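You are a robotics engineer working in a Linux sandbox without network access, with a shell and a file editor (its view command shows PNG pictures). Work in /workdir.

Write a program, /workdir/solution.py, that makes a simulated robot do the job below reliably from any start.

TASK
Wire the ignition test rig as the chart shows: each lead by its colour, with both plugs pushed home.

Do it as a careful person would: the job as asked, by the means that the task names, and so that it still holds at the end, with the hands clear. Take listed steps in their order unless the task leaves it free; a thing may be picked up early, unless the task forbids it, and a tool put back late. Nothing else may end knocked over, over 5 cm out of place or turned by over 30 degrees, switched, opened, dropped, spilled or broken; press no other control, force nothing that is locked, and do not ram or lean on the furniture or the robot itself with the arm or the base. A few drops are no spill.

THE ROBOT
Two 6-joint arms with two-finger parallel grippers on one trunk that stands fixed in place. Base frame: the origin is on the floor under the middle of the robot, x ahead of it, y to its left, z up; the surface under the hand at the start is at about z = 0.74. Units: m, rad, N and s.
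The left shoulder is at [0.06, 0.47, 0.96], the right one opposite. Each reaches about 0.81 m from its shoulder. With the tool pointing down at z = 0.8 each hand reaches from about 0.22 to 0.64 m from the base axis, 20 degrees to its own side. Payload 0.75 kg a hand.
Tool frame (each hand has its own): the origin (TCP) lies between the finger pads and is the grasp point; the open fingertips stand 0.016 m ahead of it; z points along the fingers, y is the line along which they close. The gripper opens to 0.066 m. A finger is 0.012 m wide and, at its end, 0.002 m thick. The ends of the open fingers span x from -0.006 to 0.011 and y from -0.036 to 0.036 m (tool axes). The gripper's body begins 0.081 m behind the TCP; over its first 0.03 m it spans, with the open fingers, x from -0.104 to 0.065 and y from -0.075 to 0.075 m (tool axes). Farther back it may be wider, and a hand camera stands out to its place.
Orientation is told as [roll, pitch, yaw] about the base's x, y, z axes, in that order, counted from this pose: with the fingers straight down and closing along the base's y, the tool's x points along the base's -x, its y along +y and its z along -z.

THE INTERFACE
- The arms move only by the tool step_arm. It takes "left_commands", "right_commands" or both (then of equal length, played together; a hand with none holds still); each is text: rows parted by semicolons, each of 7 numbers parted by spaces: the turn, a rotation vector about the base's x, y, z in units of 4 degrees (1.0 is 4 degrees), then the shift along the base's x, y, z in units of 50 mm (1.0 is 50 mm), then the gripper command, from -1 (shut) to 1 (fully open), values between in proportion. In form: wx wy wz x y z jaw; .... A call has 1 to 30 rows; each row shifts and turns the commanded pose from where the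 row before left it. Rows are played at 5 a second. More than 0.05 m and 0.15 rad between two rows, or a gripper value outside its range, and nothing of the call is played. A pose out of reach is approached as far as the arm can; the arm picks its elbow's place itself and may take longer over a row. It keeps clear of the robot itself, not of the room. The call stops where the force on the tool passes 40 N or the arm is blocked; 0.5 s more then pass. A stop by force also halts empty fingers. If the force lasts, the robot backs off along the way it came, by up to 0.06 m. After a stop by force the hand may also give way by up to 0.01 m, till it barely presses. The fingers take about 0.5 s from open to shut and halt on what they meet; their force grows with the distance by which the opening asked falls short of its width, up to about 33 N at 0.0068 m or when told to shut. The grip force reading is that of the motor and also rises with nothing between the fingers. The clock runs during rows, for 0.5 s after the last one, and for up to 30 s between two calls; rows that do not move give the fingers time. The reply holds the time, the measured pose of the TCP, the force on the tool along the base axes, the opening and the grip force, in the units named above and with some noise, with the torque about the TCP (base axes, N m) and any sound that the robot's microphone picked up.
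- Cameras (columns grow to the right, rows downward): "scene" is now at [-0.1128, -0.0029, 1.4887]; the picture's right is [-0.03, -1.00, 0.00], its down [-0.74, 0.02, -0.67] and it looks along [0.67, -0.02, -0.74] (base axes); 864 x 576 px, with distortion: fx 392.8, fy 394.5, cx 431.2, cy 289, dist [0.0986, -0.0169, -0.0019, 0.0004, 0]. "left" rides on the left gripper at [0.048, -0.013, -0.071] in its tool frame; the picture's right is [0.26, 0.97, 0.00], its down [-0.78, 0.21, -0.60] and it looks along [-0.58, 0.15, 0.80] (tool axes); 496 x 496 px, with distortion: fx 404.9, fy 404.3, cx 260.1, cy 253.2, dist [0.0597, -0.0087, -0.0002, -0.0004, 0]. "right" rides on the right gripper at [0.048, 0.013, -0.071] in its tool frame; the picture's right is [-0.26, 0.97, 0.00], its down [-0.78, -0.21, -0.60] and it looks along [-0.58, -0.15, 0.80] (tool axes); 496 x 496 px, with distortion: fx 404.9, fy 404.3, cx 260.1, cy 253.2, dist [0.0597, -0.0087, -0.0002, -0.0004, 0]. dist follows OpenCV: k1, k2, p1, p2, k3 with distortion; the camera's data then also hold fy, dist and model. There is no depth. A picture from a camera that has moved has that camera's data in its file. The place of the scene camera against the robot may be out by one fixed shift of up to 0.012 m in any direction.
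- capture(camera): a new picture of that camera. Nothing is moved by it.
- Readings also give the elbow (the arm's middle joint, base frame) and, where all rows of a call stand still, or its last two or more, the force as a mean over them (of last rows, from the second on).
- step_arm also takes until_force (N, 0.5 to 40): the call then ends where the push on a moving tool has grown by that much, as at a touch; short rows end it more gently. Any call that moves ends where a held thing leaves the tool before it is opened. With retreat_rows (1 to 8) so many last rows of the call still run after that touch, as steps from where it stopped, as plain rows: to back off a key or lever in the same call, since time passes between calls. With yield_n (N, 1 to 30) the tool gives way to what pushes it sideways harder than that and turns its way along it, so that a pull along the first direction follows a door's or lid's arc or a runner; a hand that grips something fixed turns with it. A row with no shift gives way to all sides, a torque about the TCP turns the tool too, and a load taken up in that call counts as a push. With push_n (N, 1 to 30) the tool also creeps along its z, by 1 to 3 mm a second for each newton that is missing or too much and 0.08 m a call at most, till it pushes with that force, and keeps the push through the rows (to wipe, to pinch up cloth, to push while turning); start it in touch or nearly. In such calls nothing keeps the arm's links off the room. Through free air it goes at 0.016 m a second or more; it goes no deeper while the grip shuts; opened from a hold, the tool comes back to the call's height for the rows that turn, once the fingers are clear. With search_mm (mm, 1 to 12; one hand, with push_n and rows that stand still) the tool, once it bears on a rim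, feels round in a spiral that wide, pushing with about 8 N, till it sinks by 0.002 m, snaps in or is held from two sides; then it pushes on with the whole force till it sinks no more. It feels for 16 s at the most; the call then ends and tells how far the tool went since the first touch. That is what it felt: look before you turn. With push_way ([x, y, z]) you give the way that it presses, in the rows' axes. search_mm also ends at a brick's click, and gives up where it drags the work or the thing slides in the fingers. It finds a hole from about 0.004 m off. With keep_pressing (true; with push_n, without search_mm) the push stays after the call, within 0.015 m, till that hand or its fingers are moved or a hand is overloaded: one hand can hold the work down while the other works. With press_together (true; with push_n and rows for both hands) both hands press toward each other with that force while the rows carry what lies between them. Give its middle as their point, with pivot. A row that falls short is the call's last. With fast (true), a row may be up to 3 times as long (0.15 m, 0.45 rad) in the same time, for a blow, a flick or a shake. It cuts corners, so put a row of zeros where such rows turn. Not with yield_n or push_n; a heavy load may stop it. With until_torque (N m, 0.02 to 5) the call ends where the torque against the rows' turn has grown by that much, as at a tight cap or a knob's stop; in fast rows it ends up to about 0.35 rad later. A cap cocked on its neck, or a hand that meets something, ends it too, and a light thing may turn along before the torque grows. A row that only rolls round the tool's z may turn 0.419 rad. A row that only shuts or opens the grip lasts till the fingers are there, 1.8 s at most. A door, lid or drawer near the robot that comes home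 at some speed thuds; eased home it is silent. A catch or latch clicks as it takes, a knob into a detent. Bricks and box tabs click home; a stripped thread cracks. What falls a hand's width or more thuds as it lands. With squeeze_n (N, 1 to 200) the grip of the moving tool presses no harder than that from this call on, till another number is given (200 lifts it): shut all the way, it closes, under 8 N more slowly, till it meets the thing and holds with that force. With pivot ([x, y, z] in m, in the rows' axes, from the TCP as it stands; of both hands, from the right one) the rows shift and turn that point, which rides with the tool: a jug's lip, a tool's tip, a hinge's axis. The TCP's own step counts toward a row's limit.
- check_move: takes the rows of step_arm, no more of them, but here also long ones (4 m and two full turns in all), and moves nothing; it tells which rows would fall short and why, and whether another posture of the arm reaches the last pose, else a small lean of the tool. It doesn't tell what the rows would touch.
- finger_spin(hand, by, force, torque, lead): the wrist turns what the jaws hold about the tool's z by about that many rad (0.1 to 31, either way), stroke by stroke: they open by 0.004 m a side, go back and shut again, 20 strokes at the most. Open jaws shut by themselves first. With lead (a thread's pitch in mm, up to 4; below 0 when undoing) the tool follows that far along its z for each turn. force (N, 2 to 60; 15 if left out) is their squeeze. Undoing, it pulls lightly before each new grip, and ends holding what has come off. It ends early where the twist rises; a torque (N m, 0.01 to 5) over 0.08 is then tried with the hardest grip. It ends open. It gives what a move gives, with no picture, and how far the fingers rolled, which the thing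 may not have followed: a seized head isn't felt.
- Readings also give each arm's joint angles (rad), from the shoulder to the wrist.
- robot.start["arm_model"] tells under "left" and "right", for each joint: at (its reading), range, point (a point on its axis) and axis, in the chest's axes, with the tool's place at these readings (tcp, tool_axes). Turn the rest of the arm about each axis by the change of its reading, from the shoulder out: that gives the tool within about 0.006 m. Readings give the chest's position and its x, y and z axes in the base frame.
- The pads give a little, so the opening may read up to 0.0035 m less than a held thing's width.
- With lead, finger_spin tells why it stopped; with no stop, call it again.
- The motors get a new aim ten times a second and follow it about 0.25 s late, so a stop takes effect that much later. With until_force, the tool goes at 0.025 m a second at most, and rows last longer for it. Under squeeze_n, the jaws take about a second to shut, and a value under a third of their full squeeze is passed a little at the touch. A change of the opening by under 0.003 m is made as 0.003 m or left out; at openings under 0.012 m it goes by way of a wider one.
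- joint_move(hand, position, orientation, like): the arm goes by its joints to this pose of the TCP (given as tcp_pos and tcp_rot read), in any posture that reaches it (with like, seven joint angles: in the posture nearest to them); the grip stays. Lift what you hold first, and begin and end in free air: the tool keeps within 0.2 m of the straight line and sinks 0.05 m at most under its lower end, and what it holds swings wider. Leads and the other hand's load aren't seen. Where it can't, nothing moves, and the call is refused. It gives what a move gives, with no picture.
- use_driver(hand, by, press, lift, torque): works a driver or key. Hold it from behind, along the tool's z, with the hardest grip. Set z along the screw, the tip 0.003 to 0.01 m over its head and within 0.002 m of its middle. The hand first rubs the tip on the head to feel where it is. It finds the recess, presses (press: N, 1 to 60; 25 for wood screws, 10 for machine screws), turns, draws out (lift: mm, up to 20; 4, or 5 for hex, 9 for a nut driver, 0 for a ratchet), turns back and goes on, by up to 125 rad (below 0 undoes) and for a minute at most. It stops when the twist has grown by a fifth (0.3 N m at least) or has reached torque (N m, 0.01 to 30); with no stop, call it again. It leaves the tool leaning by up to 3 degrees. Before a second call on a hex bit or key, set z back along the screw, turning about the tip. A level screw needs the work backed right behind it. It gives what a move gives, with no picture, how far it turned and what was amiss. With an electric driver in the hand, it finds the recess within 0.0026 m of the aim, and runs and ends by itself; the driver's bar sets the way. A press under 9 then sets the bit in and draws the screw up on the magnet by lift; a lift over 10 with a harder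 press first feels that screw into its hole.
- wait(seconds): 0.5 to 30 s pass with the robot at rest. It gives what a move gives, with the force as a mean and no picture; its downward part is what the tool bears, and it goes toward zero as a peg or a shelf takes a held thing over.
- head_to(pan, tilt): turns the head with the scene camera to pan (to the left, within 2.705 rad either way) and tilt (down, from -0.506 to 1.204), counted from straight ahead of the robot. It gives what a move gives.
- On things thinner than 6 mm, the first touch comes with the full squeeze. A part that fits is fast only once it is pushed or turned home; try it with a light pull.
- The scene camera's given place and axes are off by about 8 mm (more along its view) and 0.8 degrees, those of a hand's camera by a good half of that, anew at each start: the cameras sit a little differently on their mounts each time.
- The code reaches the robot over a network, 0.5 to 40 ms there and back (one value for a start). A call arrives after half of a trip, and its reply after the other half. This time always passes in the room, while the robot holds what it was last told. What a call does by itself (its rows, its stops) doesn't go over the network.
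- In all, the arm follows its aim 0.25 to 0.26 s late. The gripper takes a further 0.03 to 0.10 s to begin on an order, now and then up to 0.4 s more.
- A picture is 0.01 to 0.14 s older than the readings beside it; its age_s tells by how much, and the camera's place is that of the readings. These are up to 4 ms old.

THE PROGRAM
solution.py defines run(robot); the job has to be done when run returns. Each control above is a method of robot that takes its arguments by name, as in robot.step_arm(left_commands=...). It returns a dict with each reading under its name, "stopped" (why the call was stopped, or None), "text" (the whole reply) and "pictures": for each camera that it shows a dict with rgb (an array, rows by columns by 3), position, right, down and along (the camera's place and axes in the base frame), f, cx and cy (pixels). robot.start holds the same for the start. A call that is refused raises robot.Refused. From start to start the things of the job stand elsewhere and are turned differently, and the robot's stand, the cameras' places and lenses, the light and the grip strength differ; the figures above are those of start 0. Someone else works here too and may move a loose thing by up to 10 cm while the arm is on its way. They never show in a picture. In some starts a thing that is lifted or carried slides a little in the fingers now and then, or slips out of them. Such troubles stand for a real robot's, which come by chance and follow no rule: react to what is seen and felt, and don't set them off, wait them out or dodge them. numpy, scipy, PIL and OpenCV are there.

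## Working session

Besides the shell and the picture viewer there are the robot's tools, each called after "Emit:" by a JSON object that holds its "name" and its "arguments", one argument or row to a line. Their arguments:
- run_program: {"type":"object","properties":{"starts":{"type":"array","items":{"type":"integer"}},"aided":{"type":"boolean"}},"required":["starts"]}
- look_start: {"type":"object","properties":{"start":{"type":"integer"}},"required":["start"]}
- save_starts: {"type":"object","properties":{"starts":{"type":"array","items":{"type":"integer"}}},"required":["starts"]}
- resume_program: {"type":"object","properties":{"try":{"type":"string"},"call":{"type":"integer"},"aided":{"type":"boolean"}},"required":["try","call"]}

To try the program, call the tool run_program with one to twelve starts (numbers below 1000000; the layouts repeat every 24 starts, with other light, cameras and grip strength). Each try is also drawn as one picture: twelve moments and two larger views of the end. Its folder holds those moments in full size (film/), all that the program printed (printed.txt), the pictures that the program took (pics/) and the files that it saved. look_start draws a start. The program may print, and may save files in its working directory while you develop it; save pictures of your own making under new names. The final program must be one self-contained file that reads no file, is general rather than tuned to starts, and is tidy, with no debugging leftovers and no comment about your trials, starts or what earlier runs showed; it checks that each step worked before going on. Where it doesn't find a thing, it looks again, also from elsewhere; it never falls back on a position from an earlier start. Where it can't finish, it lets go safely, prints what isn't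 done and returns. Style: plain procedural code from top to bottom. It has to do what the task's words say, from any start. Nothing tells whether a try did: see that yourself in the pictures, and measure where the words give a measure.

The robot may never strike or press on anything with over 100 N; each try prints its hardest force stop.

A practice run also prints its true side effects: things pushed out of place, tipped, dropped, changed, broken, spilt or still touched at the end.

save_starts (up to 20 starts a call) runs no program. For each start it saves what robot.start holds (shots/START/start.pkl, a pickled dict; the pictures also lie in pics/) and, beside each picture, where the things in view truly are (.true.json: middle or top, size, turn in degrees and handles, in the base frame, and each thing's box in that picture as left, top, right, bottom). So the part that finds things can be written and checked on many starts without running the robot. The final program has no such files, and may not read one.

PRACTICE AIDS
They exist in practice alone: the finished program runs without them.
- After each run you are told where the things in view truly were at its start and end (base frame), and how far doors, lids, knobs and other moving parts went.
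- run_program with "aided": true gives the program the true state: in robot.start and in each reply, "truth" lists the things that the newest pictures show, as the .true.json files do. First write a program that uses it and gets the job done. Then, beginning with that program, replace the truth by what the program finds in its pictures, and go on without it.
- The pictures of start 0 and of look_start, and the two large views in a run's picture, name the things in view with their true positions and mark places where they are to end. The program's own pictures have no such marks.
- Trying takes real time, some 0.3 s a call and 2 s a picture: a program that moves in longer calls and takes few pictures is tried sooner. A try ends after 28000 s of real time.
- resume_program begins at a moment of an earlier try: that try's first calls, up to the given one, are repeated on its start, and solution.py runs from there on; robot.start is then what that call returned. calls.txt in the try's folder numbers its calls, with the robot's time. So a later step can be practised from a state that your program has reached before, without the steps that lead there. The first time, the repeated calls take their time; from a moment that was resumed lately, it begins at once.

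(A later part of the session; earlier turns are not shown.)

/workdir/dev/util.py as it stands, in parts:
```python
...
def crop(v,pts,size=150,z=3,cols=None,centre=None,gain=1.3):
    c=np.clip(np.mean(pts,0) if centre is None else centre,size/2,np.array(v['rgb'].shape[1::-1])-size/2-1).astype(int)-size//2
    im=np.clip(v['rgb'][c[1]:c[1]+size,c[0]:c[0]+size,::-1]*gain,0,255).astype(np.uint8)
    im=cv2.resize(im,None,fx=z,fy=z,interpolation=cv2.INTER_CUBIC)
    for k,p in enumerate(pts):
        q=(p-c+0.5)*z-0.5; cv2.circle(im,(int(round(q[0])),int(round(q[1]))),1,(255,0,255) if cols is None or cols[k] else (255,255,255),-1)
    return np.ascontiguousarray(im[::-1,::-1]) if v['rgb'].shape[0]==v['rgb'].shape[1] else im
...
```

View /workdir/dev/m1012.png

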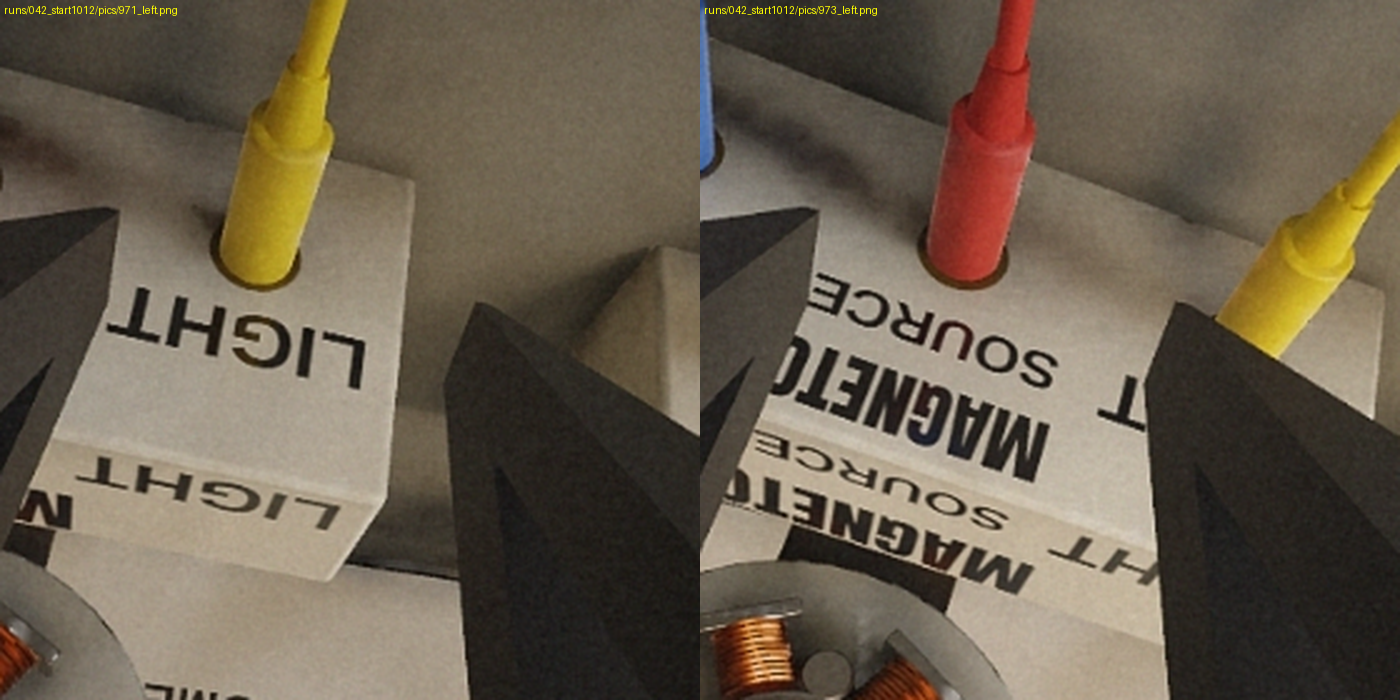

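Emit:
{"name": "run_program", "arguments": {
  "starts": [50021,50118,50215,50312,50409,50506,50603,50700,50797,50894,50991,51088]
}}

```text
start 50021: the program ran to its end; ended at 915 s after 857 calls; force stops 0; side effects: none; picture: runs/045_start50021/film.png
truly, at the start (base frame, m): green test lead middle [0.308, 0.117, 0.743]; green bullet plug middle [0.393, 0.154, 0.746], turned -89.0 degrees; green bullet plug middle [0.395, 0.084, 0.746], turned -89.0 degrees; yellow test lead middle [0.311, 0.258, 0.743]; yellow bullet plug middle [0.386, 0.314, 0.746], turned -76.0 degrees; yellow bullet plug middle [0.403, 0.246, 0.746], turned -76.0 degrees; red test lead middle [0.298, -0.316, 0.743]; red bullet plug middle [0.357, -0.233, 0.746], turned -55.0 degrees; red bullet plug middle [0.397, -0.291, 0.746], turned -55.0 degrees; blue test lead middle [0.334, -0.01, 0.743]; blue bullet plug middle [0.424, 0.012, 0.746], turned -98.0 degrees; blue bullet plug middle [0.414, -0.057, 0.746], turned -98.0 degrees; black test lead middle [0.351, -0.168, 0.743]; black bullet plug middle [0.432, -0.122, 0.746], turned -83.0 degrees; black bullet plug middle [0.441, -0.192, 0.746], turned -83.0 degrees
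truly, at the end (base frame, m): green test lead middle [0.413, 0.271, 0.753]; green bullet plug middle [0.497, 0.32, 0.766], turned -90.0 degrees; green bullet plug middle [0.497, 0.224, 0.766], turned -90.0 degrees; yellow test lead middle [0.412, 0.126, 0.756]; yellow bullet plug middle [0.497, 0.176, 0.766], turned -89.0 degrees; yellow bullet plug middle [0.497, 0.078, 0.766], turned -90.0 degrees; red test lead middle [0.416, -0.064, 0.762]; red bullet plug middle [0.497, 0.029, 0.766], turned 92.0 degrees; red bullet plug middle [0.497, -0.16, 0.766], turned 89.0 degrees; blue test lead middle [0.414, -0.058, 0.757]; blue bullet plug middle [0.497, -0.018, 0.766], turned -90.0 degrees; blue bullet plug middle [0.497, -0.112, 0.766], turned -90.0 degrees; black test lead middle [0.413, -0.257, 0.754]; black bullet plug middle [0.497, -0.208, 0.766], turned -90.0 degrees; black bullet plug middle [0.497, -0.305, 0.766], turned -90.0 degrees
All five leads are wired and every plug is home.

start 50118: the program ran to its end; ended at 835 s after 780 calls; force stops 0; side effects: none; picture: runs/045_start50118/film.png
truly, at the start (base frame, m): green test lead middle [0.356, 0.061, 0.743]; green bullet plug middle [0.415, 0.134, 0.746], turned -61.0 degrees; green bullet plug middle [0.449, 0.073, 0.746], turned -61.0 degrees; yellow test lead middle [0.297, 0.26, 0.743]; yellow bullet plug middle [0.379, 0.304, 0.746], turned -85.0 degrees; yellow bullet plug middle [0.386, 0.234, 0.746], turned -85.0 degrees; red test lead middle [0.284, -0.34, 0.743]; red bullet plug middle [0.377, -0.299, 0.746], turned -86.0 degrees; red bullet plug middle [0.382, -0.369, 0.746], turned -86.0 degrees; blue test lead middle [0.314, -0.021, 0.743]; blue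 bullet plug middle [0.399, -0.017, 0.746], turned -111.0 degrees; blue bullet plug middle [0.395, -0.066, 0.746], turned -100.0 degrees; black test lead middle [0.354, -0.139, 0.743]; black bullet plug middle [0.446, -0.158, 0.746], turned -124.0 degrees; black bullet plug middle [0.407, -0.216, 0.746], turned -124.0 degrees
truly, at the end (base frame, m): green test lead middle [0.413, 0.221, 0.754]; green bullet plug middle [0.497, 0.27, 0.766], turned -89.0 degrees; green bullet plug middle [0.497, 0.174, 0.766], turned -90.0 degrees; yellow test lead middle [0.413, 0.078, 0.755]; yellow bullet plug middle [0.497, 0.126, 0.766], turned -90.0 degrees; yellow bullet plug middle [0.497, 0.028, 0.766], turned -90.0 degrees; red test lead middle [0.412, -0.115, 0.753]; red bullet plug middle [0.497, -0.02, 0.766], turned -90.0 degrees; red bullet plug middle [0.497, -0.21, 0.766], turned -90.0 degrees; blue test lead middle [0.412, -0.115, 0.756]; blue bullet plug middle [0.497, -0.068, 0.766], turned -90.0 degrees; blue bullet plug middle [0.497, -0.162, 0.766], turned -90.0 degrees; black test lead middle [0.413, -0.306, 0.754]; black bullet plug middle [0.497, -0.258, 0.766], turned -90.0 degrees; black bullet plug middle [0.497, -0.355, 0.766], turned -91.0 degrees
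All five leads are wired and every plug is home.

start 50215: the program ran to its end; ended at 859 s after 814 calls; force stops 0; side effects: none; picture: runs/045_start50215/film.png
truly, at the start (base frame, m): green test lead middle [0.35, 0.19, 0.743]; green bullet plug middle [0.437, 0.223, 0.746], turned -92.0 degrees; green bullet plug middle [0.435, 0.153, 0.746], turned -91.0 degrees; yellow test lead middle [0.367, 0.314, 0.743]; yellow bullet plug middle [0.451, 0.356, 0.746], turned -86.0 degrees; yellow bullet plug middle [0.456, 0.286, 0.746], turned -86.0 degrees; red test lead middle [0.312, -0.166, 0.743]; red bullet plug middle [0.407, -0.129, 0.746], turned -89.0 degrees; red bullet plug middle [0.409, -0.199, 0.746], turned -88.0 degrees; blue test lead middle [0.365, 0.067, 0.743]; blue bullet plug middle [0.457, 0.052, 0.746], turned -121.0 degrees; blue bullet plug middle [0.421, -0.008, 0.746], turned -121.0 degrees; black test lead middle [0.364, -0.136, 0.744]; black bullet plug middle [0.445, -0.092, 0.746], turned -83.0 degrees; black bullet plug middle [0.453, -0.161, 0.746], turned -84.0 degrees
truly, at the end (base frame, m): green test lead middle [0.413, 0.272, 0.753]; green bullet plug middle [0.497, 0.32, 0.766], turned -90.0 degrees; green bullet plug middle [0.497, 0.224, 0.766], turned -90.0 degrees; yellow test lead middle [0.412, 0.127, 0.755]; yellow bullet plug middle [0.497, 0.176, 0.766], turned -90.0 degrees; yellow bullet plug middle [0.497, 0.078, 0.766], turned -90.0 degrees; red test lead middle [0.412, -0.065, 0.753]; red bullet plug middle [0.497, 0.03, 0.766], turned -89.0 degrees; red bullet plug middle [0.497, -0.16, 0.766], turned -90.0 degrees; blue test lead middle [0.412, -0.066, 0.757]; blue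 bullet plug middle [0.497, -0.018, 0.766], turned -90.0 degrees; blue bullet plug middle [0.497, -0.112, 0.766], turned -90.0 degrees; black test lead middle [0.413, -0.256, 0.754]; black bullet plug middle [0.497, -0.208, 0.766], turned -90.0 degrees; black bullet plug middle [0.497, -0.305, 0.766], turned -90.0 degrees
All five leads are wired and every plug is home.

start 50312: the program ran to its end; ended at 820 s after 785 calls; force stops 0; side effects: none; picture: runs/045_start50312/film.png
truly, at the start (base frame, m): green test lead middle [0.324, 0.044, 0.743]; green bullet plug middle [0.395, 0.105, 0.746], turned -72.0 degrees; green bullet plug middle [0.417, 0.038, 0.746], turned -72.0 degrees; yellow test lead middle [0.411, 0.232, 0.743]; yellow bullet plug middle [0.505, 0.23, 0.746], turned -113.0 degrees; yellow bullet plug middle [0.477, 0.166, 0.746], turned -113.0 degrees; red test lead middle [0.302, -0.348, 0.743]; red bullet plug middle [0.374, -0.276, 0.746], turned -65.0 degrees; red bullet plug middle [0.404, -0.339, 0.746], turned -65.0 degrees; blue test lead middle [0.352, -0.033, 0.743]; blue bullet plug middle [0.442, -0.007, 0.746], turned -96.0 degrees; blue bullet plug middle [0.435, -0.077, 0.746], turned -96.0 degrees; black test lead middle [0.401, -0.232, 0.743]; black bullet plug middle [0.478, -0.19, 0.746], turned -76.0 degrees; black bullet plug middle [0.495, -0.258, 0.746], turned -76.0 degrees
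truly, at the end (base frame, m): green test lead middle [0.463, 0.221, 0.754]; green bullet plug middle [0.547, 0.27, 0.766], turned -90.0 degrees; green bullet plug middle [0.547, 0.174, 0.766], turned -90.0 degrees; yellow test lead middle [0.463, 0.076, 0.756]; yellow bullet plug middle [0.547, 0.126, 0.766], turned -90.0 degrees; yellow bullet plug middle [0.547, 0.028, 0.766], turned -90.0 degrees; red test lead middle [0.462, -0.114, 0.754]; red bullet plug middle [0.547, -0.02, 0.766], turned -89.0 degrees; red bullet plug middle [0.547, -0.21, 0.766], turned -90.0 degrees; blue test lead middle [0.462, -0.116, 0.758]; blue bullet plug middle [0.547, -0.068, 0.766], turned -89.0 degrees; blue bullet plug middle [0.547, -0.162, 0.766], turned -90.0 degrees; black test lead middle [0.464, -0.295, 0.755]; black bullet plug middle [0.547, -0.258, 0.766], turned -90.0 degrees; black bullet plug middle [0.547, -0.355, 0.766], turned -90.0 degrees
All five leads are wired and every plug is home.

start 50409: the program ran to its end; ended at 855 s after 837 calls; force stops 0; side effects: none; picture: runs/045_start50409/film.png
truly, at the start (base frame, m): green test lead middle [0.403, 0.233, 0.744]; green bullet plug middle [0.491, 0.267, 0.746], turned -89.0 degrees; green bullet plug middle [0.488, 0.2, 0.746], turned -89.0 degrees; yellow test lead middle [0.424, 0.264, 0.743]; yellow bullet plug middle [0.504, 0.307, 0.746], turned -86.0 degrees; yellow bullet plug middle [0.516, 0.234, 0.746], turned -90.0 degrees; red test lead middle [0.305, -0.25, 0.743]; red bullet plug middle [0.39, -0.193, 0.746], turned -76.0 degrees; red bullet plug middle [0.407, -0.261, 0.746], turned -76.0 degrees; blue test lead middle [0.377, 0.101, 0.743]; blue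 bullet plug middle [0.467, 0.125, 0.746], turned -97.0 degrees; blue bullet plug middle [0.459, 0.055, 0.746], turned -97.0 degrees; black test lead middle [0.326, -0.014, 0.743]; black bullet plug middle [0.419, -0.002, 0.746], turned -105.0 degrees; black bullet plug middle [0.401, -0.07, 0.746], turned -105.0 degrees
truly, at the end (base frame, m): green test lead middle [0.463, 0.321, 0.754]; green bullet plug middle [0.547, 0.37, 0.766], turned -89.0 degrees; green bullet plug middle [0.547, 0.274, 0.766], turned -90.0 degrees; yellow test lead middle [0.462, 0.176, 0.756]; yellow bullet plug middle [0.547, 0.226, 0.766], turned -90.0 degrees; yellow bullet plug middle [0.547, 0.128, 0.766], turned -90.0 degrees; red test lead middle [0.462, -0.015, 0.753]; red bullet plug middle [0.547, 0.08, 0.766], turned -90.0 degrees; red bullet plug middle [0.547, -0.11, 0.766], turned -90.0 degrees; blue test lead middle [0.462, -0.016, 0.756]; blue bullet plug middle [0.547, 0.032, 0.766], turned -90.0 degrees; blue bullet plug middle [0.547, -0.062, 0.766], turned -90.0 degrees; black test lead middle [0.463, -0.205, 0.753]; black bullet plug middle [0.547, -0.158, 0.766], turned -90.0 degrees; black bullet plug middle [0.547, -0.255, 0.766], turned -90.0 degrees
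All five leads are wired and every plug is home.

start 50506: the program ran to its end; ended at 817 s after 774 calls; force stops 0; side effects: none; picture: runs/045_start50506/film.png
truly, at the start (base frame, m): green test lead middle [0.333, 0.2, 0.743]; green bullet plug middle [0.426, 0.202, 0.746], turned -111.0 degrees; green bullet plug middle [0.401, 0.137, 0.746], turned -111.0 degrees; yellow test lead middle [0.263, 0.277, 0.743]; yellow bullet plug middle [0.345, 0.323, 0.746], turned -83.0 degrees; yellow bullet plug middle [0.353, 0.253, 0.746], turned -83.0 degrees; red test lead middle [0.328, -0.349, 0.743]; red bullet plug middle [0.406, -0.282, 0.746], turned -69.0 degrees; red bullet plug middle [0.431, -0.348, 0.746], turned -69.0 degrees; blue test lead middle [0.371, 0.006, 0.743]; blue bullet plug middle [0.449, 0.057, 0.746], turned -79.0 degrees; blue bullet plug middle [0.462, -0.012, 0.746], turned -79.0 degrees; black test lead middle [0.339, -0.159, 0.743]; black bullet plug middle [0.423, -0.118, 0.746], turned -87.0 degrees; black bullet plug middle [0.427, -0.188, 0.746], turned -87.0 degrees
truly, at the end (base frame, m): green test lead middle [0.413, 0.272, 0.754]; green bullet plug middle [0.497, 0.32, 0.766], turned -90.0 degrees; green bullet plug middle [0.497, 0.224, 0.766], turned -90.0 degrees; yellow test lead middle [0.412, 0.127, 0.755]; yellow bullet plug middle [0.497, 0.176, 0.766], turned -90.0 degrees; yellow bullet plug middle [0.497, 0.078, 0.766], turned -90.0 degrees; red test lead middle [0.412, -0.064, 0.754]; red bullet plug middle [0.497, 0.03, 0.766], turned -89.0 degrees; red bullet plug middle [0.497, -0.16, 0.766], turned -91.0 degrees; blue test lead middle [0.412, -0.065, 0.757]; blue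 bullet plug middle [0.497, -0.018, 0.766], turned -89.0 degrees; blue bullet plug middle [0.497, -0.112, 0.766], turned -90.0 degrees; black test lead middle [0.413, -0.257, 0.754]; black bullet plug middle [0.497, -0.208, 0.766], turned -90.0 degrees; black bullet plug middle [0.497, -0.305, 0.766], turned -90.0 degrees
All five leads are wired and every plug is home.

start 50603: the program ran to its end; ended at 790 s after 768 calls; force stops 0; side effects: none; picture: runs/045_start50603/film.png
truly, at the start (base frame, m): green test lead middle [0.298, 0.102, 0.743]; green bullet plug middle [0.375, 0.154, 0.746], turned -79.0 degrees; green bullet plug middle [0.389, 0.085, 0.746], turned -79.0 degrees; yellow test lead middle [0.344, 0.291, 0.743]; yellow bullet plug middle [0.434, 0.318, 0.746], turned -96.0 degrees; yellow bullet plug middle [0.426, 0.248, 0.746], turned -96.0 degrees; red test lead middle [0.262, -0.137, 0.744]; red bullet plug middle [0.365, -0.138, 0.746], turned -110.0 degrees; red bullet plug middle [0.34, -0.205, 0.746], turned -111.0 degrees; blue test lead middle [0.322, 0.008, 0.743]; blue bullet plug middle [0.406, 0.049, 0.746], turned -86.0 degrees; blue bullet plug middle [0.411, -0.021, 0.746], turned -86.0 degrees; black test lead middle [0.348, -0.134, 0.743]; black bullet plug middle [0.431, -0.092, 0.746], turned -85.0 degrees; black bullet plug middle [0.436, -0.162, 0.746], turned -85.0 degrees
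truly, at the end (base frame, m): green test lead middle [0.413, 0.272, 0.754]; green bullet plug middle [0.497, 0.32, 0.766], turned -90.0 degrees; green bullet plug middle [0.497, 0.224, 0.766], turned -90.0 degrees; yellow test lead middle [0.412, 0.126, 0.756]; yellow bullet plug middle [0.497, 0.176, 0.766], turned -89.0 degrees; yellow bullet plug middle [0.497, 0.078, 0.766], turned -90.0 degrees; red test lead middle [0.412, -0.064, 0.753]; red bullet plug middle [0.497, 0.03, 0.766], turned -89.0 degrees; red bullet plug middle [0.497, -0.16, 0.766], turned -91.0 degrees; blue test lead middle [0.412, -0.066, 0.757]; blue bullet plug middle [0.497, -0.018, 0.766], turned -90.0 degrees; blue bullet plug middle [0.497, -0.112, 0.766], turned -90.0 degrees; black test lead middle [0.413, -0.255, 0.753]; black bullet plug middle [0.497, -0.208, 0.766], turned -90.0 degrees; black bullet plug middle [0.497, -0.305, 0.766], turned -91.0 degrees
All five leads are wired and every plug is home.

start 50700: the program ran to its end; ended at 813 s after 768 calls; force stops 0; side effects: none; picture: runs/045_start50700/film.png
truly, at the start (base frame, m): green test lead middle [0.269, -0.001, 0.743]; green bullet plug middle [0.359, 0.025, 0.746], turned -96.0 degrees; green bullet plug middle [0.352, -0.044, 0.746], turned -96.0 degrees; yellow test lead middle [0.273, 0.204, 0.743]; yellow bullet plug middle [0.355, 0.248, 0.746], turned -84.0 degrees; yellow bullet plug middle [0.362, 0.179, 0.746], turned -84.0 degrees; red test lead middle [0.257, -0.286, 0.743]; red bullet plug middle [0.359, -0.299, 0.746], turned -118.0 degrees; red bullet plug middle [0.327, -0.362, 0.746], turned -118.0 degrees; blue test lead middle [0.302, -0.167, 0.743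]; blue bullet plug middle [0.354, -0.087, 0.746], turned -59.0 degrees; blue bullet plug middle [0.406, -0.181, 0.746], turned -81.0 degrees; black test lead middle [0.296, -0.181, 0.744]; black bullet plug middle [0.382, -0.145, 0.746], turned -90.0 degrees; black bullet plug middle [0.382, -0.215, 0.746], turned -90.0 degrees
truly, at the end (base frame, m): green test lead middle [0.363, 0.222, 0.754]; green bullet plug middle [0.447, 0.27, 0.766], turned -90.0 degrees; green bullet plug middle [0.447, 0.174, 0.766], turned -90.0 degrees; yellow test lead middle [0.362, 0.077, 0.756]; yellow bullet plug middle [0.447, 0.126, 0.766], turned -90.0 degrees; yellow bullet plug middle [0.447, 0.028, 0.766], turned -90.0 degrees; red test lead middle [0.362, -0.115, 0.753]; red bullet plug middle [0.447, -0.02, 0.766], turned -89.0 degrees; red bullet plug middle [0.447, -0.21, 0.766], turned -90.0 degrees; blue test lead middle [0.362, -0.114, 0.757]; blue bullet plug middle [0.447, -0.068, 0.766], turned -90.0 degrees; blue bullet plug middle [0.447, -0.162, 0.766], turned -91.0 degrees; black test lead middle [0.363, -0.306, 0.754]; black bullet plug middle [0.447, -0.258, 0.766], turned -90.0 degrees; black bullet plug middle [0.447, -0.355, 0.766], turned -91.0 degrees
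All five leads are wired and every plug is home.

start 50797: the program ran to its end; ended at 816 s after 802 calls; force stops 0; side effects: none; picture: runs/045_start50797/film.png
truly, at the start (base frame, m): green test lead middle [0.418, 0.05, 0.743]; green bullet plug middle [0.497, 0.1, 0.746], turned -80.0 degrees; green bullet plug middle [0.51, 0.031, 0.746], turned -80.0 degrees; yellow test lead middle [0.398, 0.243, 0.743]; yellow bullet plug middle [0.473, 0.298, 0.746], turned -76.0 degrees; yellow bullet plug middle [0.49, 0.23, 0.746], turned -76.0 degrees; red test lead middle [0.286, -0.269, 0.743]; red bullet plug middle [0.388, -0.265, 0.746], turned -108.0 degrees; red bullet plug middle [0.367, -0.332, 0.746], turned -108.0 degrees; blue test lead middle [0.42, -0.057, 0.743]; blue bullet plug middle [0.495, -0.009, 0.746], turned -74.0 degrees; blue bullet plug middle [0.515, -0.076, 0.746], turned -74.0 degrees; black test lead middle [0.347, -0.128, 0.743]; black bullet plug middle [0.435, -0.099, 0.746], turned -94.0 degrees; black bullet plug middle [0.431, -0.168, 0.746], turned -94.0 degrees
truly, at the end (base frame, m): green test lead middle [0.463, 0.221, 0.754]; green bullet plug middle [0.547, 0.27, 0.766], turned -90.0 degrees; green bullet plug middle [0.547, 0.174, 0.766], turned -90.0 degrees; yellow test lead middle [0.463, 0.077, 0.754]; yellow bullet plug middle [0.547, 0.126, 0.766], turned -91.0 degrees; yellow bullet plug middle [0.547, 0.028, 0.766], turned -90.0 degrees; red test lead middle [0.461, -0.114, 0.757]; red bullet plug middle [0.547, -0.02, 0.766], turned -89.0 degrees; red bullet plug middle [0.547, -0.21, 0.766], turned -91.0 degrees; blue test lead middle [0.463, -0.108, 0.754]; blue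 bullet plug middle [0.547, -0.068, 0.766], turned -90.0 degrees; blue bullet plug middle [0.547, -0.162, 0.766], turned -90.0 degrees; black test lead middle [0.463, -0.306, 0.753]; black bullet plug middle [0.547, -0.258, 0.766], turned -90.0 degrees; black bullet plug middle [0.547, -0.355, 0.766], turned -90.0 degrees
All five leads are wired and every plug is home.

start 50894: the program ran to its end; ended at 843 s after 817 calls; force stops 0; side effects: none; picture: runs/045_start50894/film.png
truly, at the start (base frame, m): green test lead middle [0.289, 0.123, 0.743]; green bullet plug middle [0.37, 0.169, 0.746], turned -83.0 degrees; green bullet plug middle [0.379, 0.1, 0.746], turned -83.0 degrees; yellow test lead middle [0.298, 0.259, 0.743]; yellow bullet plug middle [0.352, 0.334, 0.746], turned -58.0 degrees; yellow bullet plug middle [0.389, 0.275, 0.746], turned -58.0 degrees; red test lead middle [0.345, -0.268, 0.743]; red bullet plug middle [0.447, -0.27, 0.746], turned -111.0 degrees; red bullet plug middle [0.422, -0.335, 0.746], turned -111.0 degrees; blue test lead middle [0.381, 0.044, 0.743]; blue bullet plug middle [0.466, 0.081, 0.746], turned -89.0 degrees; blue bullet plug middle [0.468, 0.011, 0.746], turned -89.0 degrees; black test lead middle [0.272, -0.059, 0.743]; black bullet plug middle [0.364, -0.075, 0.746], turned -122.0 degrees; black bullet plug middle [0.327, -0.134, 0.746], turned -122.0 degrees
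truly, at the end (base frame, m): green test lead middle [0.413, 0.271, 0.753]; green bullet plug middle [0.497, 0.32, 0.765], turned -91.0 degrees; green bullet plug middle [0.497, 0.224, 0.766], turned -90.0 degrees; yellow test lead middle [0.412, 0.127, 0.756]; yellow bullet plug middle [0.497, 0.176, 0.766], turned -90.0 degrees; yellow bullet plug middle [0.497, 0.078, 0.766], turned -91.0 degrees; red test lead middle [0.411, -0.065, 0.755]; red bullet plug middle [0.497, 0.03, 0.766], turned -89.0 degrees; red bullet plug middle [0.497, -0.16, 0.766], turned -91.0 degrees; blue test lead middle [0.414, -0.071, 0.756]; blue bullet plug middle [0.497, -0.018, 0.766], turned -90.0 degrees; blue bullet plug middle [0.497, -0.112, 0.766], turned -90.0 degrees; black test lead middle [0.413, -0.256, 0.753]; black bullet plug middle [0.497, -0.208, 0.766], turned -90.0 degrees; black bullet plug middle [0.497, -0.305, 0.766], turned -90.0 degrees
All five leads are wired and every plug is home.

start 50991: the program ran to its end; ended at 931 s after 902 calls; force stops 0; side effects: none; picture: runs/045_start50991/film.png
truly, at the start (base frame, m): green test lead middle [0.262, 0.022, 0.743]; green bullet plug middle [0.353, 0.043, 0.746], turned -99.0 degrees; green bullet plug middle [0.342, -0.026, 0.746], turned -99.0 degrees; yellow test lead middle [0.362, 0.27, 0.743]; yellow bullet plug middle [0.455, 0.273, 0.746], turned -111.0 degrees; yellow bullet plug middle [0.43, 0.208, 0.746], turned -110.0 degrees; red test lead middle [0.304, -0.262, 0.743]; red bullet plug middle [0.405, -0.284, 0.746], turned -122.0 degrees; red bullet plug middle [0.367, -0.343, 0.746], turned -122.0 degrees; blue test lead middle [0.36, -0.011, 0.743];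 blue bullet plug middle [0.436, 0.049, 0.746], turned -81.0 degrees; blue bullet plug middle [0.447, -0.02, 0.746], turned -81.0 degrees; black test lead middle [0.343, -0.165, 0.743]; black bullet plug middle [0.431, -0.133, 0.746], turned -92.0 degrees; black bullet plug middle [0.428, -0.203, 0.746], turned -92.0 degrees
truly, at the end (base frame, m): green test lead middle [0.413, 0.222, 0.753]; green bullet plug middle [0.497, 0.27, 0.766], turned -90.0 degrees; green bullet plug middle [0.497, 0.174, 0.766], turned -91.0 degrees; yellow test lead middle [0.412, 0.076, 0.756]; yellow bullet plug middle [0.497, 0.126, 0.766], turned -90.0 degrees; yellow bullet plug middle [0.497, 0.028, 0.766], turned -91.0 degrees; red test lead middle [0.412, -0.115, 0.753]; red bullet plug middle [0.497, -0.02, 0.766], turned -90.0 degrees; red bullet plug middle [0.497, -0.21, 0.766], turned -90.0 degrees; blue test lead middle [0.413, -0.126, 0.756]; blue bullet plug middle [0.497, -0.068, 0.766], turned -90.0 degrees; blue bullet plug middle [0.497, -0.162, 0.766], turned -90.0 degrees; black test lead middle [0.413, -0.307, 0.754]; black bullet plug middle [0.497, -0.258, 0.766], turned -90.0 degrees; black bullet plug middle [0.497, -0.355, 0.766], turned -90.0 degrees
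All five leads are wired and every plug is home.

start 51088: the program ran to its end; ended at 878 s after 828 calls; force stops 0; side effects: none; picture: runs/045_start51088/film.png
truly, at the start (base frame, m): green test lead middle [0.369, 0.209, 0.743]; green bullet plug middle [0.462, 0.202, 0.746], turned -116.0 degrees; green bullet plug middle [0.431, 0.139, 0.746], turned -116.0 degrees; yellow test lead middle [0.244, 0.31, 0.743]; yellow bullet plug middle [0.337, 0.3, 0.746], turned -118.0 degrees; yellow bullet plug middle [0.304, 0.239, 0.746], turned -118.0 degrees; red test lead middle [0.249, -0.187, 0.743]; red bullet plug middle [0.339, -0.138, 0.746], turned -82.0 degrees; red bullet plug middle [0.35, -0.208, 0.746], turned -82.0 degrees; blue test lead middle [0.344, 0.065, 0.743]; blue bullet plug middle [0.437, 0.059, 0.746], turned -116.0 degrees; blue bullet plug middle [0.407, -0.004, 0.746], turned -116.0 degrees; black test lead middle [0.335, -0.14, 0.743]; black bullet plug middle [0.419, -0.099, 0.746], turned -86.0 degrees; black bullet plug middle [0.423, -0.169, 0.746], turned -86.0 degrees
truly, at the end (base frame, m): green test lead middle [0.413, 0.272, 0.754]; green bullet plug middle [0.497, 0.32, 0.766], turned -90.0 degrees; green bullet plug middle [0.497, 0.224, 0.766], turned -90.0 degrees; yellow test lead middle [0.412, 0.127, 0.756]; yellow bullet plug middle [0.497, 0.176, 0.766], turned -90.0 degrees; yellow bullet plug middle [0.497, 0.078, 0.766], turned -90.0 degrees; red test lead middle [0.412, -0.065, 0.753]; red bullet plug middle [0.497, 0.03, 0.766], turned -89.0 degrees; red bullet plug middle [0.497, -0.16, 0.766], turned -90.0 degrees; blue test lead middle [0.412, -0.066, 0.757]; blue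 bullet plug middle [0.497, -0.018, 0.766], turned -89.0 degrees; blue bullet plug middle [0.497, -0.112, 0.766], turned -90.0 degrees; black test lead middle [0.413, -0.255, 0.753]; black bullet plug middle [0.497, -0.208, 0.766], turned -90.0 degrees; black bullet plug middle [0.497, -0.305, 0.766], turned -90.0 degrees
All five leads are wired and every plug is home.
```

```bash
cd /workdir && md5sum solution.py dev/final_a.py && python3 - <<'E'
import glob,os
from PIL import Image, ImageDraw
im=Image.new('RGB',(1500,1000))
for row,run in enumerate(['045_start50021','043_start1026']):
    f=sorted(glob.glob(f'runs/{run}/pics/*.png'),key=lambda p:int(os.path.basename(p).split('_')[0]))
    last=f[-10:]; scene=[p for p in f if 'scene' in p][-1]
    for i,(p,box) in enumerate([(scene,(280,160,560,440)),(last[4],(90,20,450,380)),(last[7],(50,20,410,380))]):
        c=Image.open(p).crop(box).resize((500,500),Image.LANCZOS); ImageDraw.Draw(c).text((4,4),p,fill='yellow'); im.paste(c,(500*i,500*row))
im.save('dev/mred.png')
E
```

```text
0de3d91550690b35d0d0039800916f0f  solution.py
0de3d91550690b35d0d0039800916f0f  dev/final_a.py
```

View /workdir/dev/mred.png

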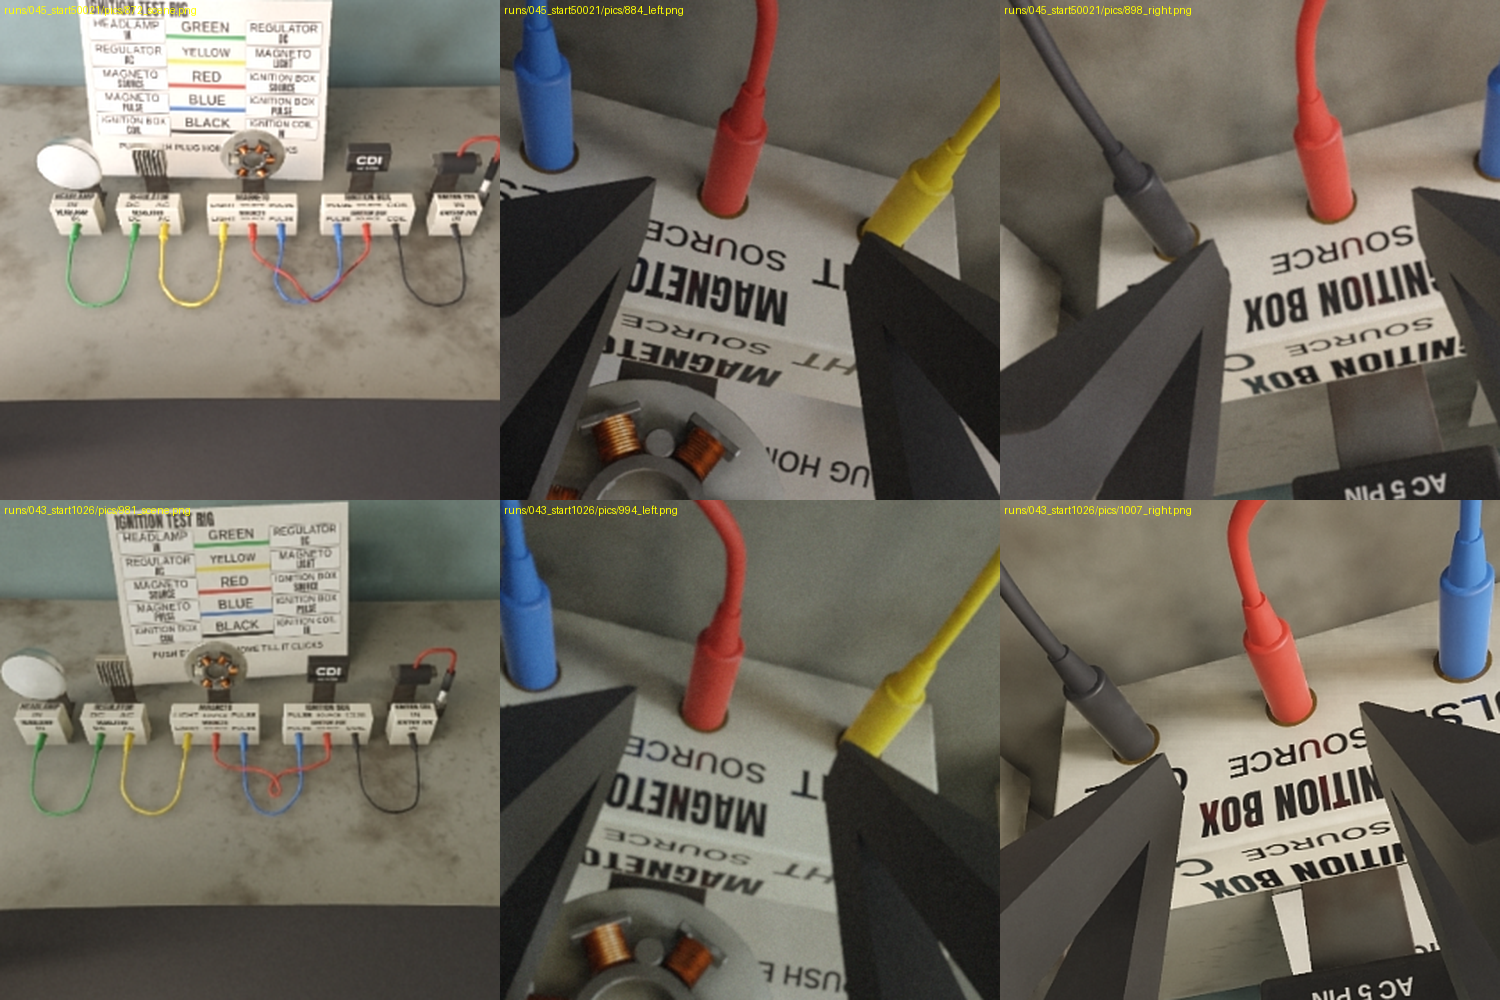

